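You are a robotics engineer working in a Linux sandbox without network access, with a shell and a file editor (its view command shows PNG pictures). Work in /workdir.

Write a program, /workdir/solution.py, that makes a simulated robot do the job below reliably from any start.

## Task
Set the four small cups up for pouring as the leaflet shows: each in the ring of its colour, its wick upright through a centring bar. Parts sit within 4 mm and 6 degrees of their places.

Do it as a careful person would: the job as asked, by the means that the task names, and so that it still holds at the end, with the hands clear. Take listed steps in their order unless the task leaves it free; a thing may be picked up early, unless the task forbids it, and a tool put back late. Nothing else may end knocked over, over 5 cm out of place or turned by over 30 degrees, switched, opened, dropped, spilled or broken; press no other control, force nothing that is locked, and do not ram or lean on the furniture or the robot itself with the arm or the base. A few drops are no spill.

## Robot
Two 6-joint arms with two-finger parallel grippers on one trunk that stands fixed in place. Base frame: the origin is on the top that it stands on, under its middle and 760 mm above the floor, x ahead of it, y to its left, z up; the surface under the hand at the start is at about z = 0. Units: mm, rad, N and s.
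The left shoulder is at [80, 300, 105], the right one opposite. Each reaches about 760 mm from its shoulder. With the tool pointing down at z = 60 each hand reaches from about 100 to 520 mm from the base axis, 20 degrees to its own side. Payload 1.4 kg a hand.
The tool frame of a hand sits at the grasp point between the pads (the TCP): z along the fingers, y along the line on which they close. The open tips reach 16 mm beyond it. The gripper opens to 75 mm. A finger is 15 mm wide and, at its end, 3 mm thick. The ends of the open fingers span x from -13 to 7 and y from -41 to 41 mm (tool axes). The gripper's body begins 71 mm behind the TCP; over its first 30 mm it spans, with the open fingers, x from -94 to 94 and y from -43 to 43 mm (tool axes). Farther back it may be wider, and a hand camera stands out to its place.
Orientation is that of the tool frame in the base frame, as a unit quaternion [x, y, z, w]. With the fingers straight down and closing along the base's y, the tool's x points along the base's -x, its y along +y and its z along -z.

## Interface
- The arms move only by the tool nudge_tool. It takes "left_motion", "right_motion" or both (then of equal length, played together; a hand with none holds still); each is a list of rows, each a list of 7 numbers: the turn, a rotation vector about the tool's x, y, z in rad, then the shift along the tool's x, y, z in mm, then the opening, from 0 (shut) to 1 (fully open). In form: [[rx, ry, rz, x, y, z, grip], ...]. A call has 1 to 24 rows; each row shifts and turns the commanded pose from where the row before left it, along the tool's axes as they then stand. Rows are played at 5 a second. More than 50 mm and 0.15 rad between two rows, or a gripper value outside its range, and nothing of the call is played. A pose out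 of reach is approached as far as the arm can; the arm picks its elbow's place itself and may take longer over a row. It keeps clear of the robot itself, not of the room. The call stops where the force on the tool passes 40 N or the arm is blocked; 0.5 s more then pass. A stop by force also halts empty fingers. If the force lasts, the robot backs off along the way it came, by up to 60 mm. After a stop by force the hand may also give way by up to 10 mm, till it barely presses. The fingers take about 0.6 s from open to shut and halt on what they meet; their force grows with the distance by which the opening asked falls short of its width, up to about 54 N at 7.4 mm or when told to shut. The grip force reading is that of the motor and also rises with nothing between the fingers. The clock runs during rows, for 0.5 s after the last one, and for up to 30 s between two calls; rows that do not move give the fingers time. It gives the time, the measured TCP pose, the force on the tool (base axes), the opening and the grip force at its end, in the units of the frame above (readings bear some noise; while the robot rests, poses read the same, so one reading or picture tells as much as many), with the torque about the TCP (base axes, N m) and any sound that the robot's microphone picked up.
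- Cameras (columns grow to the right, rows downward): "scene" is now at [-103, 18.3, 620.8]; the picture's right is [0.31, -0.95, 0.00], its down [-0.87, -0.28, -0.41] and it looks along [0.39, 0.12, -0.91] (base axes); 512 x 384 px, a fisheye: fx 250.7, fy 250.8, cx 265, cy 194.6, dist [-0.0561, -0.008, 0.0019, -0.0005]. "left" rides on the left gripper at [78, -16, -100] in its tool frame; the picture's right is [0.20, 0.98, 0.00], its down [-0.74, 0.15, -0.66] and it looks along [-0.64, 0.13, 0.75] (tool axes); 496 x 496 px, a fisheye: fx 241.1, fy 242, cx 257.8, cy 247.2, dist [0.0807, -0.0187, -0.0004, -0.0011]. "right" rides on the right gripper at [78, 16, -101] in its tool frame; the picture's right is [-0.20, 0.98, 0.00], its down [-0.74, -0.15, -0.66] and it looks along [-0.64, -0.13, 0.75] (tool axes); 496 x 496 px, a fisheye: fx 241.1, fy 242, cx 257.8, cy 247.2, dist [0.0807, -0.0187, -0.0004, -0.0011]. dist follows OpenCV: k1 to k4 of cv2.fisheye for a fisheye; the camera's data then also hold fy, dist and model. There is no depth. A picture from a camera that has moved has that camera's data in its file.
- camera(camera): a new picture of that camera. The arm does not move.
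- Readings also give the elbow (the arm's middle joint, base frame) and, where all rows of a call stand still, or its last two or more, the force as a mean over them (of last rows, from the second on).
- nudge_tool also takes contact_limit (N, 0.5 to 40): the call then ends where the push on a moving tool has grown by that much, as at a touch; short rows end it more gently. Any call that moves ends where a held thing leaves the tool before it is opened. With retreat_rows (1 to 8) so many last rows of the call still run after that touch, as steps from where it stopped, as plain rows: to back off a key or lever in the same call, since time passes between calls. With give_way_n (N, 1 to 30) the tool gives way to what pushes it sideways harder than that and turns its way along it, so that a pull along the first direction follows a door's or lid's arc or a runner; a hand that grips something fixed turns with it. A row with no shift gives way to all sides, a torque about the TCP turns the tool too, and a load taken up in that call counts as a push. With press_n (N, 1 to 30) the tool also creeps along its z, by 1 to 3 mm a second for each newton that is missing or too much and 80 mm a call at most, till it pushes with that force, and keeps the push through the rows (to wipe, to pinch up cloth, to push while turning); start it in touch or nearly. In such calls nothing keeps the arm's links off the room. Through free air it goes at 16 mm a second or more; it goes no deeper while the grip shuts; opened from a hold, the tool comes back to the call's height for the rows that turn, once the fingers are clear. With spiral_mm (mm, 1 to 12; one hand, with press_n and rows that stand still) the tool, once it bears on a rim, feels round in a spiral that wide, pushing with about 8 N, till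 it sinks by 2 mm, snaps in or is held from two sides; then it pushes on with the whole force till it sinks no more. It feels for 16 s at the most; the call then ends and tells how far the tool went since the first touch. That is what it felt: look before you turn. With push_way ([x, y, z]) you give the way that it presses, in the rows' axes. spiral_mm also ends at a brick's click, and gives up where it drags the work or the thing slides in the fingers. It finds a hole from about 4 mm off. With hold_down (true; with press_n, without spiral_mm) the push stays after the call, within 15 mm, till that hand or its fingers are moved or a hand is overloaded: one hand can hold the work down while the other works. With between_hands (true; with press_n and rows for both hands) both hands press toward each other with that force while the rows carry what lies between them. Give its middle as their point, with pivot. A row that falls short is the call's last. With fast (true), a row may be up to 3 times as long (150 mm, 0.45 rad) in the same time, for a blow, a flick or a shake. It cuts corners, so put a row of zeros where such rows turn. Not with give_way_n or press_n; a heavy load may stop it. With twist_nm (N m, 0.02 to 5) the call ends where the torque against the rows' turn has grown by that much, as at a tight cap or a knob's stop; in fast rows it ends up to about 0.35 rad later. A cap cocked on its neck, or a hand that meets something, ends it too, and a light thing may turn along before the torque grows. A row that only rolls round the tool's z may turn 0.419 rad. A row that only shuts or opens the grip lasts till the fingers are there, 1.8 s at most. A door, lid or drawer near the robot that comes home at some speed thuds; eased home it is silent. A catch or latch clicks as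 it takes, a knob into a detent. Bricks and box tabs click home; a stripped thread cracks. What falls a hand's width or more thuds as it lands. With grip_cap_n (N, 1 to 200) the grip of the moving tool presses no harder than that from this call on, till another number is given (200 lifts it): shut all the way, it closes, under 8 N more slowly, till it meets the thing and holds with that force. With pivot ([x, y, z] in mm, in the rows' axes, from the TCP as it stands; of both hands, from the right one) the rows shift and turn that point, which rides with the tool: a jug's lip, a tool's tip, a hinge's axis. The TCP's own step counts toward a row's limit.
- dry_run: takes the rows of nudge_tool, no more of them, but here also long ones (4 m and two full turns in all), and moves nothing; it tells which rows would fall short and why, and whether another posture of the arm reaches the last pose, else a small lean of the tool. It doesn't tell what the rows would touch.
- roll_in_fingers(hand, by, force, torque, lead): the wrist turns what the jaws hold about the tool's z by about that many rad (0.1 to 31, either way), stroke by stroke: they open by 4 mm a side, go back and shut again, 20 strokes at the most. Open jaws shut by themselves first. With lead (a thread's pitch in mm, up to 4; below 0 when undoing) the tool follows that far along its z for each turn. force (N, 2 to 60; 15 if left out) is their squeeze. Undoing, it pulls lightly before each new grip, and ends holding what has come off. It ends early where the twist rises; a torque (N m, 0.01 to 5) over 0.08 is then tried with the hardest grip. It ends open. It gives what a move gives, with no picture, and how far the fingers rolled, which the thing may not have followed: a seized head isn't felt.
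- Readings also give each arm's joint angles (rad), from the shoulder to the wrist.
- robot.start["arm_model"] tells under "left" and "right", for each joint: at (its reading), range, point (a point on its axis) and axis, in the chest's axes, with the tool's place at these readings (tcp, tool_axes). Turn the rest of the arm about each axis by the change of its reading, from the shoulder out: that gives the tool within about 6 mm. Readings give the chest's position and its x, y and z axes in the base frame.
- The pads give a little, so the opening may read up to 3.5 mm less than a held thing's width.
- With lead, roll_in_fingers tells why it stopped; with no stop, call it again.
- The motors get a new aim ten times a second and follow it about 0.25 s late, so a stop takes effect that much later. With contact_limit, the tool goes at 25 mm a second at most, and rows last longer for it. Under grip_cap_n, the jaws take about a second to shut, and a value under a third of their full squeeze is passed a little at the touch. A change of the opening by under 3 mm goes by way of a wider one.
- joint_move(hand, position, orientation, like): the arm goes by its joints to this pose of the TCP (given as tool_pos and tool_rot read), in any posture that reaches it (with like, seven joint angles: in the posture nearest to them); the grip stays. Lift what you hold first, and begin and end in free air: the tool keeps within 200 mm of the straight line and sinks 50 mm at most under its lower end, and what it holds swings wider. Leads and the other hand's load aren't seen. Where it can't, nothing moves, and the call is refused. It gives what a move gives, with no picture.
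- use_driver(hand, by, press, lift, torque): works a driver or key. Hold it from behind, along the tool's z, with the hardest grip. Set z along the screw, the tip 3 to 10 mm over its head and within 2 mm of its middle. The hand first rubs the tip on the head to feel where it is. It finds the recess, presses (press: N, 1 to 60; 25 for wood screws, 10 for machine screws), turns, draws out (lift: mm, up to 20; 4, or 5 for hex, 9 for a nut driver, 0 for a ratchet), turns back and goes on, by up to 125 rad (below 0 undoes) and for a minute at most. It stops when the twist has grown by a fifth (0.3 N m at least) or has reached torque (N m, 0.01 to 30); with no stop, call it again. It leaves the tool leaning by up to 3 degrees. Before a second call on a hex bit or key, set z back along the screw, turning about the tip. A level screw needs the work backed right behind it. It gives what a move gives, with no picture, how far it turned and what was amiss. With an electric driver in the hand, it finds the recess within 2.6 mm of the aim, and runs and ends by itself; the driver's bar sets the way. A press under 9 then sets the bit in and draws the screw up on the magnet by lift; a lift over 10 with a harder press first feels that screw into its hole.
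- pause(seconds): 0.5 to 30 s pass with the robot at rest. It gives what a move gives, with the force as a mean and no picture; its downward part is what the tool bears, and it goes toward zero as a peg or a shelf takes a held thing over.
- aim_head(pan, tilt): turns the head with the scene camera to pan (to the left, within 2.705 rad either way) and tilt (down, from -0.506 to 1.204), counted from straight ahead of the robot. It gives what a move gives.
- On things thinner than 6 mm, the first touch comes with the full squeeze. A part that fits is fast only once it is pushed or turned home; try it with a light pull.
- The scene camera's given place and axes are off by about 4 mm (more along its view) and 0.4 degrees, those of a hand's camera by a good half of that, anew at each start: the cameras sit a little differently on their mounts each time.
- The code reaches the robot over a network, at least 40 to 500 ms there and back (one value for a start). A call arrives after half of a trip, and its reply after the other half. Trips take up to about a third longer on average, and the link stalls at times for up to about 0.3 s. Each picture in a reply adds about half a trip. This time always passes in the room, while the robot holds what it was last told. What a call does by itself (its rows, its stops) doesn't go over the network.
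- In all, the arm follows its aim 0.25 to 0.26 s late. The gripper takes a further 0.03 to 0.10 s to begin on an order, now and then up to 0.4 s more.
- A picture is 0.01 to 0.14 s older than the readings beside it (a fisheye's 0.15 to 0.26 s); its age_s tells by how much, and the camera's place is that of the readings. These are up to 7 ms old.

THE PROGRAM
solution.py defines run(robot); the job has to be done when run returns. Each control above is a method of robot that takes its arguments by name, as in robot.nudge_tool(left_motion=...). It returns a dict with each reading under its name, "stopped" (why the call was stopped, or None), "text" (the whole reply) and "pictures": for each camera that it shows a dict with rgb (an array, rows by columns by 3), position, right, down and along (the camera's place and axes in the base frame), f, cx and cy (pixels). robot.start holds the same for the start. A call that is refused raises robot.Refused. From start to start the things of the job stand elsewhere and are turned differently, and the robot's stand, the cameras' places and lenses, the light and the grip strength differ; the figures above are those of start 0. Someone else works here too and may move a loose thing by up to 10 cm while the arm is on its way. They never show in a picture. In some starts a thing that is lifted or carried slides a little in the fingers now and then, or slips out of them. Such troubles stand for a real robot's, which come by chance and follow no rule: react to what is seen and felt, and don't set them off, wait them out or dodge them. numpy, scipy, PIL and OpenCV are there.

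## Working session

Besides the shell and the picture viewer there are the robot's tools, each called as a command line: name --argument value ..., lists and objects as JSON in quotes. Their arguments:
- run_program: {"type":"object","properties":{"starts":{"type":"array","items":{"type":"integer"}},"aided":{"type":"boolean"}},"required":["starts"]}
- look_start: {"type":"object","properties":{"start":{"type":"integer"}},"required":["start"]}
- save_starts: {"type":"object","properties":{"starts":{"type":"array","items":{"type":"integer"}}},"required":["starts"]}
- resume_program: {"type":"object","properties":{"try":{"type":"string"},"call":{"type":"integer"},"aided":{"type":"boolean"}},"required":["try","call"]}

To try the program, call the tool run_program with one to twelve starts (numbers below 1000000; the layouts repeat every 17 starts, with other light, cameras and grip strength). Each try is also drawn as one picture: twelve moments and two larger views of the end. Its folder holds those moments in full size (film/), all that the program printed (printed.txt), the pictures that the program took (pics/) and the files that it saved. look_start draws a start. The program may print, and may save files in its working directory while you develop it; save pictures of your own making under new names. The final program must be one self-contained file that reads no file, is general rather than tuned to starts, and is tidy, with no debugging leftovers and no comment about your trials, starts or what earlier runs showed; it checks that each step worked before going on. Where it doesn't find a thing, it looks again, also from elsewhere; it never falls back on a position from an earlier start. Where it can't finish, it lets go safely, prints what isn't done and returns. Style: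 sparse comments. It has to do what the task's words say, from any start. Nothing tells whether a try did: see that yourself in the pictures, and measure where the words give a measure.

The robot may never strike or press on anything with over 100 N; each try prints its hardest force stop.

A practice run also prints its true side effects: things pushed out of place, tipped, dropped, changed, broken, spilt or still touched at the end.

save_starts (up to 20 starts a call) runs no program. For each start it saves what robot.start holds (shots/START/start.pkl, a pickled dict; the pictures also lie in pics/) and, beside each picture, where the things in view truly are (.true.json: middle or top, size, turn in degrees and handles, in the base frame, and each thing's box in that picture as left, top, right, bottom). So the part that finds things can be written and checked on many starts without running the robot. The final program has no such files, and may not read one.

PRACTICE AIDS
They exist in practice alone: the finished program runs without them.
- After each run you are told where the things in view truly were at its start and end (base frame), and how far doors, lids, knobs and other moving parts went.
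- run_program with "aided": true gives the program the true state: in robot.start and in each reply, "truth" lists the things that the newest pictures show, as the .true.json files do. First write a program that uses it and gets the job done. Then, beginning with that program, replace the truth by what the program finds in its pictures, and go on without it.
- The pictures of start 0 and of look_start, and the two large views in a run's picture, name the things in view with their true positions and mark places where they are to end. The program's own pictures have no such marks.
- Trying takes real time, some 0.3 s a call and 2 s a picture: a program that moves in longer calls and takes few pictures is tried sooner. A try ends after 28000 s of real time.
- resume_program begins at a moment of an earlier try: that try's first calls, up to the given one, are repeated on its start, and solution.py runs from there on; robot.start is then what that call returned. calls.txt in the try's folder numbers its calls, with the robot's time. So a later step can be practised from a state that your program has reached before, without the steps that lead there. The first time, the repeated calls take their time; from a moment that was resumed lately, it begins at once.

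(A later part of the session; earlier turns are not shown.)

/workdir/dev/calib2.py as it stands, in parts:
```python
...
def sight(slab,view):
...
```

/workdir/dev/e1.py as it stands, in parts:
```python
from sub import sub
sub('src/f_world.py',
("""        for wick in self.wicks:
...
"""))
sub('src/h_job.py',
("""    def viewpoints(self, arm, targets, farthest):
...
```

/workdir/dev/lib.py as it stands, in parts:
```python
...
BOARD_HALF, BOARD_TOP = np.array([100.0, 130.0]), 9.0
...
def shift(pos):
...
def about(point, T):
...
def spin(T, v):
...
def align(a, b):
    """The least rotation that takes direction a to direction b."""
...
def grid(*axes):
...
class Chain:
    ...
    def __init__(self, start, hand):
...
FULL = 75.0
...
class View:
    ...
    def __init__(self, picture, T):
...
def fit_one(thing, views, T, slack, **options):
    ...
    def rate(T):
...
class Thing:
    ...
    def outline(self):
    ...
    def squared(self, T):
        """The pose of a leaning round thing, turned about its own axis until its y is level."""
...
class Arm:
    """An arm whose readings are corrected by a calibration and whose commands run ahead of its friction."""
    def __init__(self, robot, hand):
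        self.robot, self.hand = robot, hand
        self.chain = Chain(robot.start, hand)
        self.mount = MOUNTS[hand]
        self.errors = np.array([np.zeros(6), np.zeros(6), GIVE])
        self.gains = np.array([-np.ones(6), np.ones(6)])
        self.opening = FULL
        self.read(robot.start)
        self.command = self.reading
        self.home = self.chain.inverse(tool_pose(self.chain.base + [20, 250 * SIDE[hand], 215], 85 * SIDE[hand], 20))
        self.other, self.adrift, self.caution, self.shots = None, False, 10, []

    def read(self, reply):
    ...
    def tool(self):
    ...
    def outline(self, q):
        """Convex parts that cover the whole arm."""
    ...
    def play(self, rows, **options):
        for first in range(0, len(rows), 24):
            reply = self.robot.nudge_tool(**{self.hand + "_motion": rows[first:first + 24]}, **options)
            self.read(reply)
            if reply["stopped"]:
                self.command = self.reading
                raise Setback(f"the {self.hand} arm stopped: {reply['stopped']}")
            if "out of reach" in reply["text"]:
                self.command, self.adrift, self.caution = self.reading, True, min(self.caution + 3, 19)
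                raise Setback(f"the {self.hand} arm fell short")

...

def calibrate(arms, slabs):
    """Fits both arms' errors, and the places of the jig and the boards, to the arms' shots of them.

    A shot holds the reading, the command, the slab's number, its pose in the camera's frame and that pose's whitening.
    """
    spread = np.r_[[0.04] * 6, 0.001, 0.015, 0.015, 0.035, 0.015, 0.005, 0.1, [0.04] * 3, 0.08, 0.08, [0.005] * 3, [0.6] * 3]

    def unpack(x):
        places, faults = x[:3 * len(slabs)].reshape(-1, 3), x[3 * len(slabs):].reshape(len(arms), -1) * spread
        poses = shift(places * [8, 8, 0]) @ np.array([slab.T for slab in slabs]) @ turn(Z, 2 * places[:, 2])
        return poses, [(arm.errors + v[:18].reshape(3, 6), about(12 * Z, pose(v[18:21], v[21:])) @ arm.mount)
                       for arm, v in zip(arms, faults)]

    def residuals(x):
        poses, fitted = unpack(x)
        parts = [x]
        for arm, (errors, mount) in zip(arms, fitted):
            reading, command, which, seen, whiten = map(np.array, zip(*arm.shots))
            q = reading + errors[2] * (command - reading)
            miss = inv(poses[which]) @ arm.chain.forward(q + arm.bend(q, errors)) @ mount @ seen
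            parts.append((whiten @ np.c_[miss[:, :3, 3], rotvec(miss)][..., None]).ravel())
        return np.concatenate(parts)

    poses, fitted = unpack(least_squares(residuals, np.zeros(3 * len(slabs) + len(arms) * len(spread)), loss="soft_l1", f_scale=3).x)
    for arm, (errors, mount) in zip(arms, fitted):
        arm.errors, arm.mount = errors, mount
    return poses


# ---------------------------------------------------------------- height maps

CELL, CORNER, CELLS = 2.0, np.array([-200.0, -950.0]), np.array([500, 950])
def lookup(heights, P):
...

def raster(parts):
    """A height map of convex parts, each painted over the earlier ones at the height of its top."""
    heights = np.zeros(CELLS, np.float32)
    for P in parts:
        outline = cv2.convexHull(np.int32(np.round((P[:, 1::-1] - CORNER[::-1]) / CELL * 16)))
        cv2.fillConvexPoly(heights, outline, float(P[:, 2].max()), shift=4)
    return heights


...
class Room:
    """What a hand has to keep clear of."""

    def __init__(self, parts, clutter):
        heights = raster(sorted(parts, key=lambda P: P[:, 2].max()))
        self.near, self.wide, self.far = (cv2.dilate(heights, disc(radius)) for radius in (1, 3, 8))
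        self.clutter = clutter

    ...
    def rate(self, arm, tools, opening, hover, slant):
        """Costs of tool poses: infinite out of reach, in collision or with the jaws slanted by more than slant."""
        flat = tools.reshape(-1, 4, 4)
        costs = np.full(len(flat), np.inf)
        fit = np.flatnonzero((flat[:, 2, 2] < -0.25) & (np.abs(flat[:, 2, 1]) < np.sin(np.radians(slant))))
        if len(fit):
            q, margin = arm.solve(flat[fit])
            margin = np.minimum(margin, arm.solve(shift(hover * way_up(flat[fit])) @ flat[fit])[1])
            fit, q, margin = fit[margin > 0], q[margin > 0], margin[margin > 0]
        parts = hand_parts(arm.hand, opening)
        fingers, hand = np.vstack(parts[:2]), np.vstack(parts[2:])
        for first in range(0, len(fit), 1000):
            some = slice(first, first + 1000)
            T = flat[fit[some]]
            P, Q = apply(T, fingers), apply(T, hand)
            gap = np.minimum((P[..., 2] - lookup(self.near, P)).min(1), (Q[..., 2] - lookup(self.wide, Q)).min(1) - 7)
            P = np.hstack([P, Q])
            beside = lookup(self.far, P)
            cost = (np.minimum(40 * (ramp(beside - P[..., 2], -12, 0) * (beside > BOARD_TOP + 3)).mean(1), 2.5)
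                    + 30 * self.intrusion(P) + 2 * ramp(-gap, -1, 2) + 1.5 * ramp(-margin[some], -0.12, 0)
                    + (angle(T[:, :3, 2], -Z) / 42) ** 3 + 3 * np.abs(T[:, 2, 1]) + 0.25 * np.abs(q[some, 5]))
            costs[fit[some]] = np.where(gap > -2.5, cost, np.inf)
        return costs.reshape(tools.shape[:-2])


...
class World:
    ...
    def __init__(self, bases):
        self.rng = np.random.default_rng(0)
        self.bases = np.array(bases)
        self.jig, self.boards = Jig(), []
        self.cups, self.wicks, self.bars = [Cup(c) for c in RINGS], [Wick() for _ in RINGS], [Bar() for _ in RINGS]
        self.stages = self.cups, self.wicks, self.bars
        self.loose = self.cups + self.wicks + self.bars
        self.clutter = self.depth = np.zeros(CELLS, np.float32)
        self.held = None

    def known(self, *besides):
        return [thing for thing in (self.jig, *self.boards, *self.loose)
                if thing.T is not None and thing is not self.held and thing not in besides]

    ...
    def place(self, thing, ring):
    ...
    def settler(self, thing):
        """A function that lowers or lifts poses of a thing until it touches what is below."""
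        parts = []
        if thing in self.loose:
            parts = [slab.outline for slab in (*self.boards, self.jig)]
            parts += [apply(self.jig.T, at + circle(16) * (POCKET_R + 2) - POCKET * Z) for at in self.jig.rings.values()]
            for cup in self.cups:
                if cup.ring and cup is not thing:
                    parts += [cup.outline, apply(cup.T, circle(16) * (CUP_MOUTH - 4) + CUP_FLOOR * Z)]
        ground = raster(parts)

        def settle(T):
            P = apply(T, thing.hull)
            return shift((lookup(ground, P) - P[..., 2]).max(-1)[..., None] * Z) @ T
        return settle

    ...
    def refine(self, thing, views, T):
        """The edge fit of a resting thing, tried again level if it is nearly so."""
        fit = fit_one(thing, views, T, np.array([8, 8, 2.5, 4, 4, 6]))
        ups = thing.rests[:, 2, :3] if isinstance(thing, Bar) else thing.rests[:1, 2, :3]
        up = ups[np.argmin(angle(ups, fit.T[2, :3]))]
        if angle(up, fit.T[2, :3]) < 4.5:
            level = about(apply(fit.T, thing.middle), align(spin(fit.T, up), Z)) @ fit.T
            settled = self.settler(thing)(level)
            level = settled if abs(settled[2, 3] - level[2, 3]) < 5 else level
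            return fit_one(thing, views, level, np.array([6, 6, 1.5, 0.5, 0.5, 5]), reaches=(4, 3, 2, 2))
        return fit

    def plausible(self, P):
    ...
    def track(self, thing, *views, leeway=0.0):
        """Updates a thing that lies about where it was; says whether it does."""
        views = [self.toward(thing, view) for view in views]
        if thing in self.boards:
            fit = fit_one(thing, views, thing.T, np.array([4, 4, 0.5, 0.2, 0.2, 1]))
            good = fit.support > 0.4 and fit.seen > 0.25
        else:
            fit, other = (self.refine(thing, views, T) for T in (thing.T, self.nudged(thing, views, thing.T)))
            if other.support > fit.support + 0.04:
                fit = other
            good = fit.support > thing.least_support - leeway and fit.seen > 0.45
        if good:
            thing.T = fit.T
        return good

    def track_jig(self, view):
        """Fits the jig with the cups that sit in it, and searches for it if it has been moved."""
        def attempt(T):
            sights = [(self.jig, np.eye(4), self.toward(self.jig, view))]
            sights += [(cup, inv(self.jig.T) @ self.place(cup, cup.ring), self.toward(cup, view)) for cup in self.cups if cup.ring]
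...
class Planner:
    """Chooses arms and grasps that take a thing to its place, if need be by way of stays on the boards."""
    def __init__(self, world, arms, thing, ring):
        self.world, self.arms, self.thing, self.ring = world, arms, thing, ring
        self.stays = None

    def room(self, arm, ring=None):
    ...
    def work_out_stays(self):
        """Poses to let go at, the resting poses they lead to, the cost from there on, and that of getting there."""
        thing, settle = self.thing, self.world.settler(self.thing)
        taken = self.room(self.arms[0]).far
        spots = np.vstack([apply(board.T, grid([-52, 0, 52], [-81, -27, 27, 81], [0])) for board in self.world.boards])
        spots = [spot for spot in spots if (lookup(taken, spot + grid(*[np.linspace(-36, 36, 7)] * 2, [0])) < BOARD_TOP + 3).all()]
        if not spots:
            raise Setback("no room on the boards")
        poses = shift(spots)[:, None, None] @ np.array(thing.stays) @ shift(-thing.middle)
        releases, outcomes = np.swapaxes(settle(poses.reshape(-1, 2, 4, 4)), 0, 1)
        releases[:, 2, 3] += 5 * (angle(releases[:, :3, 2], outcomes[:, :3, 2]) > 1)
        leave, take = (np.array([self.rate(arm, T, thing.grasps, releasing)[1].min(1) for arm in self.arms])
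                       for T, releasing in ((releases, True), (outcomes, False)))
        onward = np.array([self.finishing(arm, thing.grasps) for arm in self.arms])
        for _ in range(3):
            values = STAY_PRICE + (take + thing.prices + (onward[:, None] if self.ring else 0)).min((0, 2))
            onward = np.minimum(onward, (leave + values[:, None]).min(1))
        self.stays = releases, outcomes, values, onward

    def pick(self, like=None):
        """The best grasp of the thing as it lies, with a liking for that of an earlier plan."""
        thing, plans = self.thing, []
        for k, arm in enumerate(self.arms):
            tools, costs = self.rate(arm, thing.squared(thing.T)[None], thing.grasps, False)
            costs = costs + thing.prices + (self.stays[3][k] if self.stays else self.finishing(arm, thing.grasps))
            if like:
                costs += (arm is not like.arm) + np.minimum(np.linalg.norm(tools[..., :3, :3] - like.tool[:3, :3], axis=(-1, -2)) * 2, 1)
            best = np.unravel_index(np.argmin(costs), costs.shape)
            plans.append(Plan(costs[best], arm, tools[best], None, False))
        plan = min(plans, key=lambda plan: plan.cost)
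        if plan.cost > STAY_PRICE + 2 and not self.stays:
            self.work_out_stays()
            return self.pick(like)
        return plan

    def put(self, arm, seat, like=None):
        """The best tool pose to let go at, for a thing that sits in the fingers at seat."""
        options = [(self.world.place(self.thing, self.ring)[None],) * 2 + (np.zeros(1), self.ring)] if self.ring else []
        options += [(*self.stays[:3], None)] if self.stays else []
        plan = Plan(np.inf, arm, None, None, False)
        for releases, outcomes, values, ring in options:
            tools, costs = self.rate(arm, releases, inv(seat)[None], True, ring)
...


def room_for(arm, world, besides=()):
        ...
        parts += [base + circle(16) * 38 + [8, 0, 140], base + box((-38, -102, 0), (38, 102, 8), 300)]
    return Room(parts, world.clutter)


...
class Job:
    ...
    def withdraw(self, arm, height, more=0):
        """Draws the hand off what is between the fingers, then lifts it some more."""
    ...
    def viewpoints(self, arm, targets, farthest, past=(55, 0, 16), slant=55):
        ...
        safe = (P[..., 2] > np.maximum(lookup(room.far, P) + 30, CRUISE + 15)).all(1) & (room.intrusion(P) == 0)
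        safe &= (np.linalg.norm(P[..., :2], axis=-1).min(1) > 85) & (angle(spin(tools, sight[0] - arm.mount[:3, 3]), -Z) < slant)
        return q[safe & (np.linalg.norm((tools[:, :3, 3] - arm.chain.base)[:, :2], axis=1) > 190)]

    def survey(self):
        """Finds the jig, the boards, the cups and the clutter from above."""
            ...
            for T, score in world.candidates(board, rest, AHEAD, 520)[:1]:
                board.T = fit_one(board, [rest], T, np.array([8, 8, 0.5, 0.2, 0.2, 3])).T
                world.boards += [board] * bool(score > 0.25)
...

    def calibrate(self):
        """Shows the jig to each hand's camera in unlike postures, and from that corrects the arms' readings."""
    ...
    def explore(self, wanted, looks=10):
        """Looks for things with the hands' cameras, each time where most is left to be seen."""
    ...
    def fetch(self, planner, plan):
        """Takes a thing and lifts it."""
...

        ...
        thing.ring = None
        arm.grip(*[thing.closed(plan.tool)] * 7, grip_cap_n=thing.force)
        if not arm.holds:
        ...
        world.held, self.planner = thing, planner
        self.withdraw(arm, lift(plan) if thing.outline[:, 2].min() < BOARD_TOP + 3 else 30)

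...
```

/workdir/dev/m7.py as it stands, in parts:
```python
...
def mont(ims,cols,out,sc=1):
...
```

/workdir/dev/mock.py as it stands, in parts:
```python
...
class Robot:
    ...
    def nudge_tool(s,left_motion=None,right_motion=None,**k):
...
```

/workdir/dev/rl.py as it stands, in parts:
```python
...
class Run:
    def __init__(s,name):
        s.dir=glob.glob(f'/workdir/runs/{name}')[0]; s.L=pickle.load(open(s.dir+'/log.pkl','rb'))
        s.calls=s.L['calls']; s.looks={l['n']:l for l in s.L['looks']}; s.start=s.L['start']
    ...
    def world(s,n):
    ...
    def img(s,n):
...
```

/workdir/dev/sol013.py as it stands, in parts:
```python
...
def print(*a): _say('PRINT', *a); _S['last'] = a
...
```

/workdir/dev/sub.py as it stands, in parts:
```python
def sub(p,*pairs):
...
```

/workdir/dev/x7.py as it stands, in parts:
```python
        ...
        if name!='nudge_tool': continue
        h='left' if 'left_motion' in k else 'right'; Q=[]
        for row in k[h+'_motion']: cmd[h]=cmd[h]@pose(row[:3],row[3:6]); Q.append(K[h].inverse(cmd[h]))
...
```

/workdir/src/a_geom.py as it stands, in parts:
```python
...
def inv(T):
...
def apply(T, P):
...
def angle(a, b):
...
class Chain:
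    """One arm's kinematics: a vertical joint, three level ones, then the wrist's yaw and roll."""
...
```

```bash
cd /workdir/dev; cat > grips.py <<'E'
from rl import *
np.set_printoptions(precision=1,suppress=True,linewidth=200)
for d in sorted(glob.glob('/workdir/runs/'+sys.argv[1])):
    if not os.path.exists(d+'/log.pkl'): continue
    r=Run(os.path.basename(d))
    for i,(name,k,rep) in enumerate(r.calls):
        if name=='nudge_tool' and k.get('grip_cap_n',99)<6:
            h='left' if 'left_motion' in k else 'right'; l=r.looks[max(n for n in r.looks if n<=i)]
            T=Chain(r.start,h); a=Arm(type('R',(),dict(start=r.start)),h); a.errors=l['errors']; a.read(rep); a.command=a.reading
            c=min([x[0] for x in l['loose'][:4] if x[0] is not None],key=lambda T:np.linalg.norm(apply(T,31*Z)-a.tool[:3,3]))
            S=inv(c)@a.tool; o=[]
            for nm,kk,rp in r.calls[i:i+14]:
                if nm=='nudge_tool' and h+'_motion' in kk:
                    if kk[h+'_motion'][-1][6]>.9: break
                    o.append(f"{rp[h+'_width']:.1f}/{rp[h+'_gripper_force']:.1f}"+('!' if rp['stopped'] else ''))
            print(d.split('/')[-1][4:].replace('start',''),i+1,f"tilt{angle(c[:3,2],Z):.0f} h{S[2,3]:.0f} ang{angle(S[:3,2],-Z):.0f} cmd{k[h+'_motion'][-1][6]*75:.0f}",*o[:4],'CRACK' if 'crack' in rep['text'] else '')
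E
python grips.py '013*'
```

```text
0 60 tilt58 h43 ang91 cmd43 49.2/3.7 49.2/3.2 49.2/3.7 49.2/4.2 
0 83 tilt84 h48 ang38 cmd45 47.4/3.2 47.5/3.9 47.5/4.2 47.5/3.6 
0 107 tilt0 h46 ang0 cmd44 47.3/4.6 47.2/3.9 47.2/4.3 47.2/3.9 
0 130 tilt0 h47 ang8 cmd44 47.2/3.9 47.2/3.9 45.6/5.8 45.6/4.6 
0 151 tilt0 h45 ang7 cmd44 46.3/4.8 46.3/4.7 46.3/5.1 46.0/5.2 
10 56 tilt1 h43 ang7 cmd44 47.5/4.3 47.4/4.2 47.3/3.1 47.3/3.3 
10 75 tilt0 h45 ang1 cmd44 47.3/3.8 47.3/3.8 47.4/3.3 47.4/3.4 
10 100 tilt0 h47 ang0 cmd44 47.2/4.7 47.4/4.3 47.4/4.8 47.4/4.5 
10 119 tilt0 h46 ang8 cmd44 47.4/3.4 47.4/3.3 47.4/4.4 47.4/4.3 
11 52 tilt82 h42 ang51 cmd44 50.8/2.5 50.8/2.6 50.8/3.0 50.8/2.4 
11 76 tilt0 h46 ang8 cmd44 45.1/6.1 45.1/5.7 45.1/6.1 45.0/5.8 
11 98 tilt83 h41 ang89 cmd43 45.6/11.6 44.0/5.4! 
11 113 tilt84 h43 ang90 cmd43 45.1/3.6 45.1/2.8 45.1/2.7 45.1/3.6 
11 132 tilt0 h46 ang8 cmd44 48.5/3.1 48.5/3.5 48.5/3.6 48.5/2.9 
11 156 tilt87 h44 ang44 cmd44 48.9/2.1 44.3/4.7 
11 170 tilt83 h43 ang52 cmd44 44.9/4.7 45.2/4.3 44.9/3.4 44.9/3.9 
13 56 tilt1 h47 ang0 cmd44 47.2/3.4 46.9/3.1 47.1/3.3 47.1/3.8 
13 86 tilt83 h43 ang90 cmd43 47.5/5.2 47.5/4.7 47.5/4.4 47.5/4.4 
13 108 tilt81 h42 ang37 cmd44 47.5/4.1 47.5/4.2 47.5/4.3 47.5/4.1 
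13 134 tilt0 h46 ang7 cmd44 47.4/4.3 47.4/3.7 47.4/4.5 47.4/4.3 
13 165 tilt18 h56 ang18 cmd45 45.0/0.1 
14 56 tilt0 h46 ang0 cmd44 45.9/5.6 45.7/5.0 45.7/5.6 45.7/5.8 
14 78 tilt82 h43 ang60 cmd44 46.1/5.4 46.1/5.0 46.1/6.1 46.1/5.7 
15 79 tilt82 h49 ang90 cmd45 49.8/3.1 49.8/2.8 49.8/2.9 50.1/2.6 
15 113 tilt1 h46 ang15 cmd44 46.3/4.4 46.3/5.0 46.3/4.1 46.3/4.8 
15 141 tilt82 h48 ang36 cmd45 46.2/4.4 46.2/4.7 46.2/4.8 46.2/5.0 
15 171 tilt1 h43 ang22 cmd44 45.3/0.0 44.2/0.0 
15 192 tilt1 h43 ang21 cmd44 47.9/3.4 47.9/2.8 47.9/2.7 47.9/3.0 
15 225 tilt84 h51 ang35 cmd45 47.8/18.1! 45.5/4.4 
15 238 tilt84 h47 ang45 cmd45 47.5/1.5! 44.9/4.3 
15 247 tilt85 h50 ang45 cmd45 46.8/3.7 46.8/3.8 46.8/3.6 46.8/3.5 
15 284 tilt42 h49 ang43 cmd45 48.1/3.2 48.1/3.6 48.1/3.4 48.1/3.5 
2 58 tilt83 h42 ang97 cmd43 47.0/5.1 47.0/5.0 47.0/5.4 47.0/4.7 
2 90 tilt84 h49 ang52 cmd45 46.1/5.1 46.1/5.2 46.1/4.9 46.1/5.5 
2 115 tilt1 h46 ang1 cmd44 46.7/5.1 46.5/5.0 46.4/4.3 46.4/4.6 
2 137 tilt0 h47 ang8 cmd44 46.1/4.2 45.9/4.2 46.1/3.6 46.1/4.5 
2 162 tilt1 h46 ang7 cmd44 49.5/3.0 49.5/2.6 49.5/2.5 49.5/2.6 
3 56 tilt0 h45 ang0 cmd44 47.2/3.3 47.0/3.5 47.0/4.4 47.1/3.6 
3 77 tilt83 h48 ang105 cmd43 51.3/2.5 51.3/2.7 51.3/2.5 51.3/3.4 
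3 105 tilt84 h49 ang45 cmd45 47.0/3.7 47.0/3.8 47.0/3.8 47.0/3.3 
3 132 tilt1 h46 ang8 cmd44 47.1/4.5 47.1/4.3 47.1/5.2 47.1/3.7 
3 152 tilt0 h46 ang8 cmd44 47.9/2.6 47.9/1.8 47.8/2.5 48.1/2.9 
4 54 tilt84 h39 ang82 cmd42 43.8/5.5 43.8/5.6 43.8/5.4 43.8/5.4 
4 86 tilt83 h49 ang46 cmd45 47.6/1.8! 45.0/4.9 
4 97 tilt85 h48 ang45 cmd45 48.5/2.5 48.5/2.2 48.0/14.3! 45.6/4.6 
4 135 tilt1 h40 ang13 cmd44 47.9/2.5 47.9/2.7 47.9/2.3 47.9/2.8 
4 171 tilt17 h80 ang31 cmd44 44.5/0.1 
4 206 tilt17 h47 ang22 cmd44 46.4/5.6 46.4/5.2 46.4/4.7 46.4/4.8 
4 238 tilt1 h39 ang1 cmd44 46.1/3.4 46.1/3.7 46.1/4.4 46.1/3.3 
4 357 tilt40 h46 ang13 cmd44 49.0/2.4 49.0/2.7 49.0/2.3 49.0/3.1 
6 56 tilt1 h48 ang23 cmd44 47.4/4.4 47.4/4.9 47.4/4.4 47.4/4.5 
6 82 tilt83 h49 ang89 cmd45 49.9/2.4 49.9/2.7 49.9/2.4 49.9/2.9 
6 106 tilt83 h54 ang44 cmd45 47.1/3.0 47.1/3.2 47.1/2.6 47.1/2.9 
6 131 tilt0 h45 ang8 cmd44 46.2/5.0 46.0/5.0 46.0/4.9 46.0/5.0 
6 159 tilt0 h47 ang16 cmd44 45.7/5.6 45.8/5.8 45.8/6.4 45.8/6.0 
7 56 tilt1 h45 ang22 cmd44 47.0/4.4 47.0/4.3 47.0/4.6 47.0/3.8 
7 83 tilt81 h41 ang43 cmd44 47.7/4.1 47.7/4.4 47.7/4.5 47.7/4.1 
7 115 tilt1 h46 ang8 cmd44 48.2/3.0 48.1/2.7 48.1/3.5 48.1/2.6 
7 138 tilt0 h49 ang8 cmd44 46.2/5.0 46.2/4.6 46.2/4.5 46.2/4.6 
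9 72 tilt0 h52 ang15 cmd44 47.1/3.8 47.0/3.9 47.0/4.2 47.0/4.1 
9 99 tilt83 h36 ang97 cmd42 44.6/4.9 42.7/5.4 
9 113 tilt83 h50 ang90 cmd45 46.0/4.4 45.8/5.0 45.8/5.2 45.8/4.0 
9 139 tilt1 h45 ang0 cmd44 46.8/4.0 46.8/4.0 46.8/4.6 46.8/4.0 
9 160 tilt1 h42 ang14 cmd44 45.0/4.9 45.1/4.9 45.1/5.1 45.1/5.5 
9 184 tilt84 h49 ang45 cmd45 45.5/3.7 
9 200 tilt84 h50 ang45 cmd45 46.1/3.2 46.1/3.4 46.1/3.7 46.1/3.9 
```

```bash
cd /workdir/dev; ls ../runs/013_start11 | head; python - <<'E'
from rl import *
r=Run('013_start11')
for n in (93,94,95,96,97,98,99,100):
    nm,k,rep=r.calls[n-1]; print(n,len(k['left_motion']),rep['time_s'],rep['left_tool_pos'],rep['left_ft_force'],rep['left_width'],rep['left_gripper_force'])
print([t for t in r.looks[92]['truth'] if 'cup' in t['name']])
ns=[n for n in sorted(r.looks) if 88<n<108]; print(ns)
mont([r.img(n) for n in ns[:3]],3,'m.png',.9)
E
grep -rn "grip" ../runs/010_start1/printed.txt | head -20
```

```text
calls.txt
film
film.png
log.pkl
pics
printed.txt
solution.py
trace.txt
93 4 256.4 [502.3, 362.7, 82.2] [-7.5, -0.8, -3.2] 74.9 0.1
94 11 259.4 [507.4, 363.0, 24.2] [2.6, 0.1, 1.4] 74.9 0.1
95 3 260.9 [506.6, 363.3, 25.7] [7.8, 0.9, 0.0] 74.9 0.1
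96 3 262.3 [506.2, 363.8, 26.3] [8.0, 1.1, 0.5] 74.9 0.1
97 3 263.7 [502.9, 362.9, 25.8] [7.3, 1.4, 0.3] 74.9 0.1
98 7 267.6 [502.6, 363.0, 26.1] [6.0, 0.2, -0.3] 45.6 11.6
99 9 268.9 [502.4, 362.8, 25.1] [-0.5, 0.8, 0.2] 44.0 5.4
100 2 270.3 [502.3, 362.9, 25.1] [-1.2, 0.5, -0.5] 74.8 0.1
[{'name': 'small casting cup', 'centre': [267.0, 293.0, 40.0], 'size': [59.0, 59.0, 62.0], 'yaw': -85.0, 'tilt': 0, 'foot_top_z': [9.0, 71.0]}, {'name': 'small casting cup', 'centre': [301.0, 79.0, 41.0], 'size': [59.0, 59.0, 62.0], 'yaw': 32.0, 'tilt': 0, 'foot_top_z': [10.0, 72.0]}, {'name': 'small casting cup', 'centre': [489.0, 363.0, 25.0], 'size': [59.0, 59.0, 62.0], 'yaw': -91.0, 'tilt': 83, 'foot_top_z': [-20.0, 71.0]}, {'name': 'small casting cup', 'centre': [209.0, 64.0, 41.0], 'size': [59.0, 59.0, 62.0], 'yaw': -95.0, 'tilt': 0, 'foot_top_z': [10.0, 72.0]}, {'name': 'casting cup board', 'centre': [310.0, 370.0, 5.0], 'size': [200.0, 260.0, 9.0], 'yaw': -90.0, 'tilt': 0, 'foot_top_z': [0.0, 9.0]}]
[90, 92, 103, 105, 107]
```

View /workdir/dev/m.png

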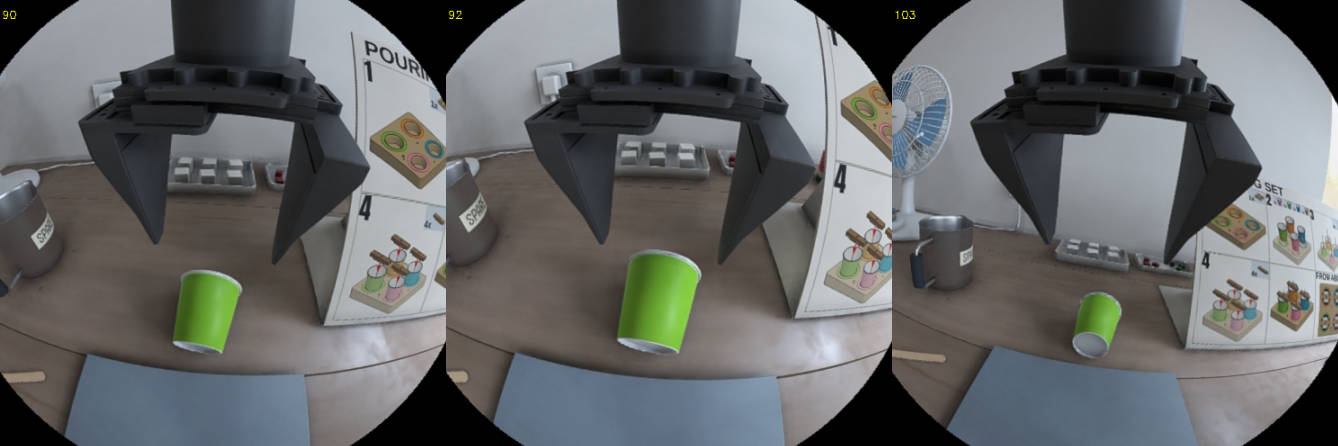

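```bash
cd /workdir; python - <<'E'
import sys; sys.path.insert(0,'dev')
from sub import sub
old=open('dev/sol013.py').read(); a=old.index('def calibrate(arms'); b=old.index('# ---------------------------------------------------------------- height maps')
s=open('src/d_arm.py').read(); s=s[:s.index('def calibrate(arms')]+old[a:b].rstrip()+'\n'; open('src/d_arm.py','w').write(s)
sub('src/d_arm.py',('self.other, self.adrift, self.caution, self.shots = None, False, 10, []','self.other, self.adrift, self.caution = None, False, 10'))
sub('src/e_room.py',
('def raster(parts):','def raster(parts, floor):'),
('heights = np.zeros(CELLS, np.float32)\n    for P','heights = np.full(CELLS, floor, np.float32)\n    for P'),
('''    def __init__(self, parts, clutter):
        heights = raster(sorted(parts, key=lambda P: P[:, 2].max()))
''','''    def __init__(self, parts, floor, clutter):
        heights = raster(sorted(parts, key=lambda P: P[:, 2].max()), floor)
        self.low = floor + BOARD_TOP + 3
'''),
('(beside > BOARD_TOP + 3)','(beside > self.low)'))
sub('src/f_world.py',
('''        self.held = None

''','''        self.held = None
        # The table's height as the hand last saw it; the arms' remaining errors make it vary from place to place.
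        self.floor = 0.0

'''),
('''            parts = [slab.outline for slab in (*self.boards, self.jig)]
''','''            parts = [apply(slab.T, slab.hull * [0.97, 0.97, 1]) for slab in (*self.boards, self.jig)]
'''),
('ground = raster(parts)','ground = raster(parts, self.floor)'),
('''np.array([4, 4, 0.5, 0.2, 0.2, 1]))
            good = fit.support > 0.4 and fit.seen > 0.25
''','''np.array([4, 4, 1.5, 0.01, 0.01, 1]))
            good = fit.support > 0.4 and fit.seen > 0.25
'''),
('''        if good:
            thing.T = fit.T
        return good
''','''        if good:
            thing.T = fit.T
        if good and thing in self.boards:
            self.floor = np.clip(fit.T[2, 3] - BOARD_TOP, -10, 10)
            for board in self.boards:
                board.T[2, 3] = self.floor + BOARD_TOP
        return good
'''),
('''        if angle(up, fit.T[2, :3]) < 4.5:
            level = about(apply(fit.T, thing.middle), align(spin(fit.T, up), Z)) @ fit.T
            settled = self.settler(thing)(level)
            level = settled if abs(settled[2, 3] - level[2, 3]) < 5 else level
            return fit_one(thing, views, level, np.array([6, 6, 1.5, 0.5, 0.5, 5]), reaches=(4, 3, 2, 2))
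        return fit
''','''        tilt = angle(up, fit.T[2, :3])
        if tilt > 14:
            return fit
        level = about(apply(fit.T, thing.middle), align(spin(fit.T, up), Z)) @ fit.T
        settled = self.settler(thing)(level)
        level = settled if abs(settled[2, 3] - level[2, 3]) < 5 else level
        level = fit_one(thing, views, level, np.array([6, 6, 1.5, 0.5, 0.5, 5]), reaches=(4, 3, 2, 2))
        return level if tilt < 4.5 or level.support > fit.support - 0.05 else fit
'''))
sub('src/g_plan.py',
('''        taken = self.room(self.arms[0]).far
''','''        room, self.floor = self.room(self.arms[0]), self.world.floor
'''),
('(lookup(taken, spot + grid(*[np.linspace(-36, 36, 7)] * 2, [0])) < BOARD_TOP + 3)','(lookup(room.far, spot + grid(*[np.linspace(-36, 36, 7)] * 2, [0])) < room.low)'),
('        self.stays = None\n','        self.stays = self.floor = None\n'),
('''        thing, plans = self.thing, []
''','''        thing, plans = self.thing, []
        T = thing.squared(thing.T)
        grounding = shift(np.clip((self.world.settler(thing)(T) - T)[2, 3], -10, 10) * Z)
'''),
('self.rate(arm, thing.squared(thing.T)[None], thing.grasps, False)\n','self.rate(arm, (grounding @ T)[None], thing.grasps, False)\n            tools = inv(grounding) @ tools\n'),
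('''        options += [(*self.stays[:3], None)] if self.stays else []
''','''        if self.stays:
            options.append((*shift((self.world.floor - self.floor) * Z) @ np.array(self.stays[:2]), self.stays[2], None))
'''),
('return Room(parts, world.clutter)','return Room(parts, world.floor, world.clutter)'))
sub('src/h_job.py',
('thing.outline[:, 2].min() < BOARD_TOP + 3 else 30','thing.outline[:, 2].min() < world.floor + BOARD_TOP + 6 else 30'),
('''            safe &= (np.linalg.norm(P[..., :2], axis=-1).min(1) > 85) & (angle'''[4:],'''        safe &= (angle'''),
('(angle(spin(tools, sight[0] - arm.mount[:3, 3]), -Z) < slant)','angle(spin(tools, sight[0] - arm.mount[:3, 3]), -Z) < slant'),
('np.array([8, 8, 0.5, 0.2, 0.2, 3])','np.array([8, 8, 0.01, 0.01, 0.01, 3])'))
E
./build.sh; cat > dev/exp15.py <<'E'
import pickle
def run(robot):
    job = Job(robot); job.survey(); job.calibrate(); w = job.world; job.explore(w.cups)
    off = int(abs(robot.start['left_tool_pos'][2]) * 10) % 4; out = []
    class Done(Exception): pass
    real = Arm.grip
    for k, cup in enumerate(w.cups):
        mode = 'ABCD'[(k + off) % 4]
        def grip(arm, *openings, **o):
            if 'grip_cap_n' not in o: return real(arm, *openings, **o)
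            dia = openings[0] + 10.5; res = []
            def call(rows, **o): return robot.nudge_tool(**{arm.hand + '_motion': rows}, **o)
            def still(ws): return [[0] * 6 + [x / 75] for x in ws]
            for s in (8, 8, 8, 9, 10, 11, 12, 13, 14, 15, 16, 17, 18, 20, 22):
                t = dia - s; txt = ''
                if mode == 'A': r = call(still([*(t + 3.1 * np.arange(7))[::-1], t]), grip_cap_n=200)
                if mode == 'B': r = call(still([t, t]), grip_cap_n=200)
                if mode == 'C':
                    r = call(still([t] * 5), grip_cap_n=7.5); txt = r['text'] + str(r['stopped']); res.append(f"({r[arm.hand + '_width']}/{r[arm.hand + '_gripper_force']})"); r = call(still([t] * 2), grip_cap_n=200)
                if mode == 'D':
                    ws = np.linspace(dia + 3, t, 20); r = call(still([dia + 4]) + [[0, 0, 0, 0.2 * (-1) ** i, 0, 0, x / 75] for i, x in enumerate(ws)] + still([t]), grip_cap_n=200)
                txt += r['text'] + str(r['stopped']); t1 = r['time_s']; r2 = call(still([68, 68])); txt += r2['text']
                res.append(f"{s}:{r[arm.hand + '_width']}/{r[arm.hand + '_gripper_force']}" + ('!' if 'left the tool' in txt else ''))
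                if 'crack' in txt: res.append('CRACK'); break
            out.append(f"{mode} tilt {angle(cup.T[:3, 2], Z):.0f} dia {dia:.1f} " + ' '.join(res)); arm.read(r2); arm.command = arm.command if not any('!' in x for x in res) else arm.reading
            real(arm, FULL); raise Done
        Arm.grip = grip
        try:
            p = Planner(w, job.arms, cup, cup.colour); job.fetch(p, p.pick())
        except Done: job.withdraw(job.busy, 60)
        except Setback as e: out.append(str(e))
    open('out.txt', 'w').write('\n'.join(out) + '\n')
E
cat dev/lib.py dev/exp15.py > solution.py; cd dev; (timeout 500 python mock.py 0 13 > c1.txt 2>&1 &); timeout 500 python mock.py 2 11 | grep -v views | cut -c1-170; sleep 20; grep -v views c1.txt | cut -c1-170 | grep -v "FINAL c[01]\.\|viewp"
```

```text
== 2
 viewpoints left 258 [1.43 0.93 0.77 0.43 1.51 3.53]
 viewpoints right 432 [1.23 1.21 1.36 0.91 1.48 3.81]
 pink c->pi tilt 83 c 5.7 l [487. 455.  27.] r454 lean7 j6 88 j7 -19 m0.33 => stay tilt83 c5.6 l [301. -68.  36.] r440 lean7 j6 83 j7 -75 m0.29
 blue c->bl tilt  0 c 0.0 l [191. 442.  56.] r193 lean0 j6 90 j7 -2 m0.25 => FINAL c0.0 l [277.  70.  57.] r316 lean0 j6 90 j7 -4 m0.38
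 pink c->pi tilt 83 c 2.3 r [297. -72.  34.] r329 lean46 j6 89 j7 -1 m0.48 => FINAL c1.1 r [188.  77.  59.] r398 lean37 j6 127 j7 -81 m0.15
 orange->or tilt  0 c 0.3 l [171. 319.  57.] r113 lean15 j6 85 j7 19 m0.17 => FINAL c0.2 l [286. 160.  58.] r266 lean15 j6 82 j7 30 m0.24
 green ->gr tilt  0 c 0.1 l [326. 368.  56.] r275 lean8 j6 90 j7 1 m0.57 => FINAL c0.1 l [193. 172.  57.] r184 lean7 j6 91 j7 7 m0.17
 wick  ->gr tilt  0 c 0.7 r [ 219. -198.   90.] r189 lean20 j6 96 j7 18 m0.30 => FINAL c0.5 r [195. 170.  95.] r489 lean20 j6 92 j7 5 m0.37
 wick  ->or tilt  0 c 0.7 r [ 279. -199.   90.] r241 lean25 j6 88 j7 -5 m0.37 => FINAL c0.5 r [288. 159.  95.] r513 lean25 j6 88 j7 -5 m0.46
 wick  ->pi tilt  0 c 0.3 r [ 341. -198.   90.] r299 lean10 j6 91 j7 5 m0.47 => FINAL c0.3 r [186.  78.  95.] r398 lean10 j6 90 j7 2 m0.33
 wick  ->bl tilt  0 c 0.4 r [ 400. -198.   90.] r355 lean15 j6 90 j7 2 m0.54 => FINAL c0.3 r [279.  67.  95.] r427 lean15 j6 91 j7 5 m0.40
 bar   ->gr tilt  0 c 0.5 l [213. -75.  28.] r405 lean0 j6 90 j7 80 m0.40 => FINAL c0.2 l [194. 159.  87.] r195 lean0 j6 90 j7 -41 m0.32
 bar   ->or tilt  0 c 1.0 r [ 437. -144.   29.] r409 lean30 j6 112 j7 44 m0.89 => FINAL c0.4 r [289. 169.  88.] r522 lean30 j6 79 j7 -19 m0.60
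 bar   ->pi tilt  0 c 0.5 l [  61. -111.   20.] r411 lean20 j6 82 j7 -23 m0.15 => FINAL c0.3 l [184.  68.  88.] r263 lean20 j6 78 j7 -35 m0.59
 bar   ->bl tilt  0 c 0.3 r [ 515. -225.   20.] r461 lean15 j6 98 j7 32 m0.54 => FINAL c0.1 r [280.  77.  88.] r437 lean15 j6 84 j7 -24 m0.37
all cups, wicks and bars are in place
sim 568s calls 205 pics 82 cpu 41
== 11
 viewpoints left 296 [1.78 0.94 0.76 0.49 1.45 3.58]
 viewpoints right 424 [1.16 1.33 1.44 0.89 1.63 3.72]
 pink c->pi tilt 83 c 4.2 l [365. 539.  28.] r387 lean27 j6 64 j7 38 m0.30 => FINAL c3.0 l [208.  65.  54.] r277 lean60 j6 123 j7 22 m0.21
 blue c->bl tilt  0 c 0.0 l [191. 419.  56.] r177 lean0 j6 90 j7 2 m0.16 => FINAL c0.0 l [299.  83.  57.] r323 lean0 j6 90 j7 6 m0.37
 green ->gr tilt 82 c 5.8 l [502. 361.  27.] r446 lean8 j6 88 j7 -16 m0.40 => stay tilt83 c5.8 l [267. 442.  36.] r251 lean7 j6 83 j7 -74 m0.56
 green ->gr tilt 83 c 2.4 l [268. 441.  39.] r251 lean46 j6 124 j7 -41 m0.23 => FINAL c1.0 l [190. 157.  55.] r193 lean37 j6 122 j7 54 m0.32
 orange->or tilt  5 c 0.2 l [263. 292.  55.] r203 lean11 j6 93 j7 -0 m0.18 => FINAL c0.0 l [283. 175.  57.] r255 lean7 j6 89 j7 -5 m0.57
 wick  ->gr tilt  0 c 0.5 r [ 218. -196.   90.] r189 lean20 j6 97 j7 19 m0.31 => FINAL c0.4 r [192. 156.  95.] r475 lean20 j6 91 j7 4 m0.42
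 wick  ->or tilt  0 c 1.0 r [ 336. -190.   90.] r297 lean30 j6 94 j7 7 m0.83 => FINAL c0.6 r [284. 171.  95.] r522 lean30 j6 87 j7 -5 m0.62
 wick  ->pi tilt  0 c 0.3 r [ 279. -193.   90.] r243 lean10 j6 89 j7 -4 m0.47 => FINAL c0.3 r [209.  65.  95.] r394 lean10 j6 90 j7 -2 m0.33
 wick  ->bl tilt  0 c 0.9 r [ 397. -185.   90.] r356 lean20 j6 108 j7 65 m0.41 => FINAL c0.3 r [301.  80.  95.] r450 lean20 j6 91 j7 3 m0.49
 bar   ->or tilt  0 c 0.4 l [ 273. -106.   28.] r458 lean10 j6 85 j7 -28 m0.39 => FINAL c0.2 l [287. 163.  88.] r265 lean10 j6 83 j7 -46 m0.43
 bar   ->gr tilt  0 c 0.3 l [ 334. -101.   29.] r485 lean15 j6 83 j7 -29 m0.43 => FINAL c0.2 l [194. 147.  88.] r203 lean15 j6 82 j7 -31 m0.34
 bar   ->bl tilt  0 c 2.3 r [ 422. -105.   29.] r411 lean30 j6 102 j7 22 m1.04 => FINAL c0.5 r [300.  89.  88.] r457 lean30 j6 69 j7 -42 m0.61
 bar   ->pi tilt  0 c 1.2 l [  74. -127.   20.] r427 lean15 j6 90 j7 0 m0.07 => FINAL c0.1 l [211.  55.  88.] r288 lean15 j6 85 j7 -21 m0.56
all cups, wicks and bars are in place
sim 534s calls 199 pics 82 cpu 56
```

run_program --starts '[0,3,7,9]' --aided true

```text
start 0: the program ran to its end; ended at 363 s after 129 calls; force stops 0; side effects: wicking cup orange broken; wicking cup green broken; wicking cup pink broken; picture: runs/015_start0/film.png
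truly, at the start (base frame, mm): pouring jig middle [256.0, 93.0, 14.0], turned -91.0 degrees; small casting cup middle [201.0, 283.0, 40.0], turned 160.0 degrees; short waxed wick middle [220.0, -198.0, 52.0], turned -90.0 degrees; wick centring bar middle [197.0, -121.0, 15.0], turned -139.0 degrees; small casting cup middle [207.0, 380.0, 40.0], turned 94.0 degrees; short waxed wick middle [280.0, -198.0, 52.0], turned -90.0 degrees; wick centring bar middle [340.0, -70.0, 15.0], turned -179.0 degrees; small casting cup middle [322.0, 265.0, 40.0], turned -161.0 degrees; short waxed wick middle [340.0, -198.0, 52.0], turned -90.0 degrees; wick centring bar middle [421.0, 75.0, 6.0], turned 63.0 degrees; small casting cup middle [477.0, 359.0, 35.0], turned -140.0 degrees; short waxed wick middle [400.0, -198.0, 52.0], turned -90.0 degrees; wick centring bar middle [420.0, -135.0, 15.0], turned 58.0 degrees; steel wax pitcher middle [413.0, -426.0, 48.0], turned 60.0 degrees; casting cup board middle [309.0, 345.0, 5.0], turned -96.0 degrees; left hot plate heat dial middle [523.0, -395.0, 43.0], turned to 210.0 degrees (shut 210.0, open 0.0)
truly, at the end (base frame, mm): pouring jig middle [256.0, 93.0, 14.0], turned -91.0 degrees; small casting cup middle [201.0, 283.0, 40.0], turned 160.0 degrees; wick centring bar middle [197.0, -121.0, 15.0], turned -139.0 degrees; small casting cup middle [208.0, 377.0, 40.0], turned 86.0 degrees; wick centring bar middle [340.0, -70.0, 15.0], turned -179.0 degrees; small casting cup middle [322.0, 264.0, 40.0], turned -161.0 degrees; wick centring bar middle [421.0, 75.0, 6.0], turned 63.0 degrees; small casting cup middle [474.0, 362.0, 32.0], turned -138.0 degrees; wick centring bar middle [420.0, -135.0, 15.0], turned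 58.0 degrees; sponge middle [25.0, -530.0, 16.0]; casting cup board middle [309.0, 345.0, 5.0], turned -96.0 degrees; wicking leaflet middle [603.0, 155.0, 133.0], turned -90.0 degrees; candle snuffer middle [58.0, -670.0, 15.0], turned 174.0 degrees; craft stick middle [382.0, 565.0, 1.0], turned -66.0 degrees; steel wax pitcher middle [527.0, 606.0, 48.0], turned 10.0 degrees; trivet middle [250.0, -610.0, 9.0], turned -85.0 degrees
truly, parts that move: left hot plate heat dial turns from 210 (shut) to 0 (open) degrees: 210 at the start, 210 to 210 on the way, 210 at the end

start 3: the program ran to its end; ended at 374 s after 135 calls; force stops 0; side effects: wicking cup orange broken; wicking cup blue broken; wicking cup green broken; wicking cup pink broken; picture: runs/015_start3/film.png
truly, at the start (base frame, mm): pouring jig middle [274.0, 117.0, 14.0], turned -92.0 degrees; small casting cup middle [382.0, 301.0, 40.0], turned 169.0 degrees; short waxed wick middle [232.0, -180.0, 52.0], turned -88.0 degrees; wick centring bar middle [182.0, -124.0, 12.0], turned -23.0 degrees; small casting cup middle [491.0, 379.0, 25.0], turned -26.0 degrees; short waxed wick middle [292.0, -178.0, 52.0], turned -88.0 degrees; wick centring bar middle [450.0, -229.0, 11.0], turned 61.0 degrees; small casting cup middle [183.0, 464.0, 40.0], turned -157.0 degrees; short waxed wick middle [352.0, -176.0, 52.0], turned -88.0 degrees; wick centring bar middle [373.0, -265.0, 6.0], turned 45.0 degrees; small casting cup middle [334.0, 411.0, 40.0], turned -110.0 degrees; short waxed wick middle [412.0, -175.0, 52.0], turned -88.0 degrees; wick centring bar middle [428.0, -108.0, 15.0], turned 67.0 degrees; steel wax pitcher middle [413.0, -426.0, 48.0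], turned 60.0 degrees; casting cup board middle [305.0, 378.0, 5.0], turned -92.0 degrees; left hot plate heat dial middle [523.0, -395.0, 43.0], turned to 210.0 degrees (shut 210.0, open 0.0)
truly, at the end (base frame, mm): pouring jig middle [274.0, 117.0, 14.0], turned -92.0 degrees; small casting cup middle [382.0, 300.0, 40.0], turned 167.0 degrees; wick centring bar middle [182.0, -124.0, 12.0], turned -23.0 degrees; small casting cup middle [481.0, 380.0, 25.0], turned -71.0 degrees; wick centring bar middle [450.0, -229.0, 11.0], turned 61.0 degrees; small casting cup middle [183.0, 464.0, 40.0], turned -154.0 degrees; wick centring bar middle [373.0, -265.0, 6.0], turned 45.0 degrees; small casting cup middle [334.0, 411.0, 40.0], turned -109.0 degrees; wick centring bar middle [428.0, -108.0, 15.0], turned 67.0 degrees; casting cup board middle [305.0, 378.0, 5.0], turned -92.0 degrees; craft stick middle [312.0, 569.0, 1.0], turned -88.0 degrees; craft stick middle [382.0, 565.0, 1.0], turned -66.0 degrees; sponge middle [25.0, -530.0, 16.0]; craft stick middle [282.0, 574.0, 1.0], turned -91.0 degrees; craft stick middle [297.0, 591.0, 1.0], turned -90.0 degrees; craft stick middle [270.0, 585.0, 1.0], turned -92.0 degrees
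truly, parts that move: left hot plate heat dial turns from 210 (shut) to 0 (open) degrees: 210 at the start, 210 to 210 on the way, 210 at the end; kitchen scale tare button slides from 0 (shut) to 2 (open) mm: -0 at the start, -0 to -0 on the way, -0 at the end

start 7: the program ran to its end; ended at 224 s after 83 calls; force stops 0; side effects: wicking cup orange broken; wicking cup pink broken; picture: runs/015_start7/film.png
truly, at the start (base frame, mm): pouring jig middle [268.0, -169.0, 14.0], turned -87.0 degrees; small casting cup middle [273.0, 65.0, 40.0], turned -82.0 degrees; short waxed wick middle [220.0, -498.0, 52.0], turned -90.0 degrees; wick centring bar middle [39.0, -496.0, 6.0], turned -46.0 degrees; small casting cup middle [187.0, 207.0, 25.0], turned 174.0 degrees; short waxed wick middle [280.0, -498.0, 52.0], turned -90.0 degrees; wick centring bar middle [177.0, -420.0, 14.0], turned -148.0 degrees; small casting cup middle [389.0, -10.0, 40.0], turned 65.0 degrees; wick centring bar middle [395.0, -415.0, 15.0], turned 143.0 degrees; small casting cup middle [366.0, 131.0, 40.0], turned 171.0 degrees; wick centring bar middle [489.0, -443.0, 6.0], turned 136.0 degrees; craft stick middle [382.0, 265.0, 1.0], turned -66.0 degrees; craft stick middle [337.0, 297.0, 1.0], turned -81.0 degrees; craft stick middle [312.0, 269.0, 1.0], turned -88.0 degrees; craft stick middle [297.0, 291.0, 1.0], turned -90.0 degrees; steel wax pitcher middle [527.0, 306.0, 48.0], turned 10.0 degrees
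truly, at the end (base frame, mm): pouring jig middle [268.0, -169.0, 14.0], turned -87.0 degrees; small casting cup middle [273.0, 65.0, 40.0], turned -79.0 degrees; short waxed wick middle [220.0, -498.0, 52.0], turned -90.0 degrees; wick centring bar middle [39.0, -496.0, 6.0], turned -46.0 degrees; small casting cup middle [187.0, 207.0, 25.0], turned 174.0 degrees; wick centring bar middle [177.0, -420.0, 14.0], turned -148.0 degrees; small casting cup middle [389.0, -10.0, 40.0], turned 65.0 degrees; wick centring bar middle [395.0, -415.0, 15.0], turned 143.0 degrees; small casting cup middle [366.0, 133.0, 40.0], turned 171.0 degrees; wick centring bar middle [489.0, -443.0, 6.0], turned 136.0 degrees; casting cup board middle [288.0, 53.0, 5.0], turned -89.0 degrees; craft stick middle [382.0, 265.0, 1.0], turned -66.0 degrees; craft stick middle [312.0, 269.0, 1.0], turned -88.0 degrees; craft stick middle [282.0, 274.0, 1.0], turned -91.0 degrees; craft stick middle [337.0, 297.0, 1.0], turned -81.0 degrees; craft stick middle [297.0, 291.0, 1.0], turned -90.0 degrees
truly, parts that move: kitchen scale tare button slides from 0 (shut) to 2 (open) mm: -0 at the start, -0 to -0 on the way, -0 at the end

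start 9: the program ran to its end; ended at 445 s after 160 calls; force stops 0; side effects: wicking cup orange broken; wicking cup blue broken; wicking cup pink broken; picture: runs/015_start9/film.png
truly, at the start (base frame, mm): pouring jig middle [260.0, -174.0, 14.0], turned -96.0 degrees; small casting cup middle [172.0, -9.0, 40.0], turned -85.0 degrees; short waxed wick middle [220.0, -498.0, 52.0], turned -90.0 degrees; wick centring bar middle [81.0, -547.0, 6.0], turned 76.0 degrees; small casting cup middle [222.0, 118.0, 40.0], turned -95.0 degrees; short waxed wick middle [280.0, -498.0, 52.0], turned -90.0 degrees; wick centring bar middle [387.0, -461.0, 15.0], turned -179.0 degrees; small casting cup middle [380.0, 42.0, 40.0], turned -32.0 degrees; wick centring bar middle [438.0, -365.0, 15.0], turned 83.0 degrees; small casting cup middle [329.0, 215.0, 25.0], turned -156.0 degrees; wick centring bar middle [490.0, -552.0, 6.0], turned 4.0 degrees; craft stick middle [382.0, 265.0, 1.0], turned -66.0 degrees; craft stick middle [337.0, 297.0, 1.0], turned -81.0 degrees; craft stick middle [312.0, 269.0, 1.0], turned -88.0 degrees; craft stick middle [297.0, 291.0, 1.0], turned -90.0 degrees; steel wax pitcher middle [527.0, 306.0, 48.0], turned 10.0 degrees
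truly, at the end (base frame, mm): pouring jig middle [260.0, -174.0, 14.0], turned -96.0 degrees; small casting cup middle [172.0, -9.0, 40.0], turned -84.0 degrees; short waxed wick middle [220.0, -498.0, 52.0], turned -90.0 degrees; wick centring bar middle [81.0, -547.0, 6.0], turned 76.0 degrees; small casting cup middle [222.0, 118.0, 40.0], turned -97.0 degrees; short waxed wick middle [280.0, -498.0, 52.0], turned -90.0 degrees; wick centring bar middle [387.0, -461.0, 15.0], turned -179.0 degrees; small casting cup middle [386.0, 45.0, 40.0], turned -34.0 degrees; short waxed wick middle [340.0, -498.0, 52.0], turned -90.0 degrees; wick centring bar middle [438.0, -365.0, 15.0], turned 83.0 degrees; small casting cup middle [327.0, 210.0, 25.0], turned -157.0 degrees; short waxed wick middle [400.0, -498.0, 52.0], turned -90.0 degrees; wick centring bar middle [490.0, -552.0, 6.0], turned 4.0 degrees; craft stick middle [308.0, 269.0, 1.0], turned -91.0 degrees; craft stick middle [282.0, 274.0, 1.0], turned -91.0 degrees; craft stick middle [382.0, 265.0, 1.0], turned -66.0 degrees
truly, parts that move: kitchen scale tare button slides from 0 (shut) to 2 (open) mm: -0 at the start, -0 to -0 on the way, -0 at the end
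```

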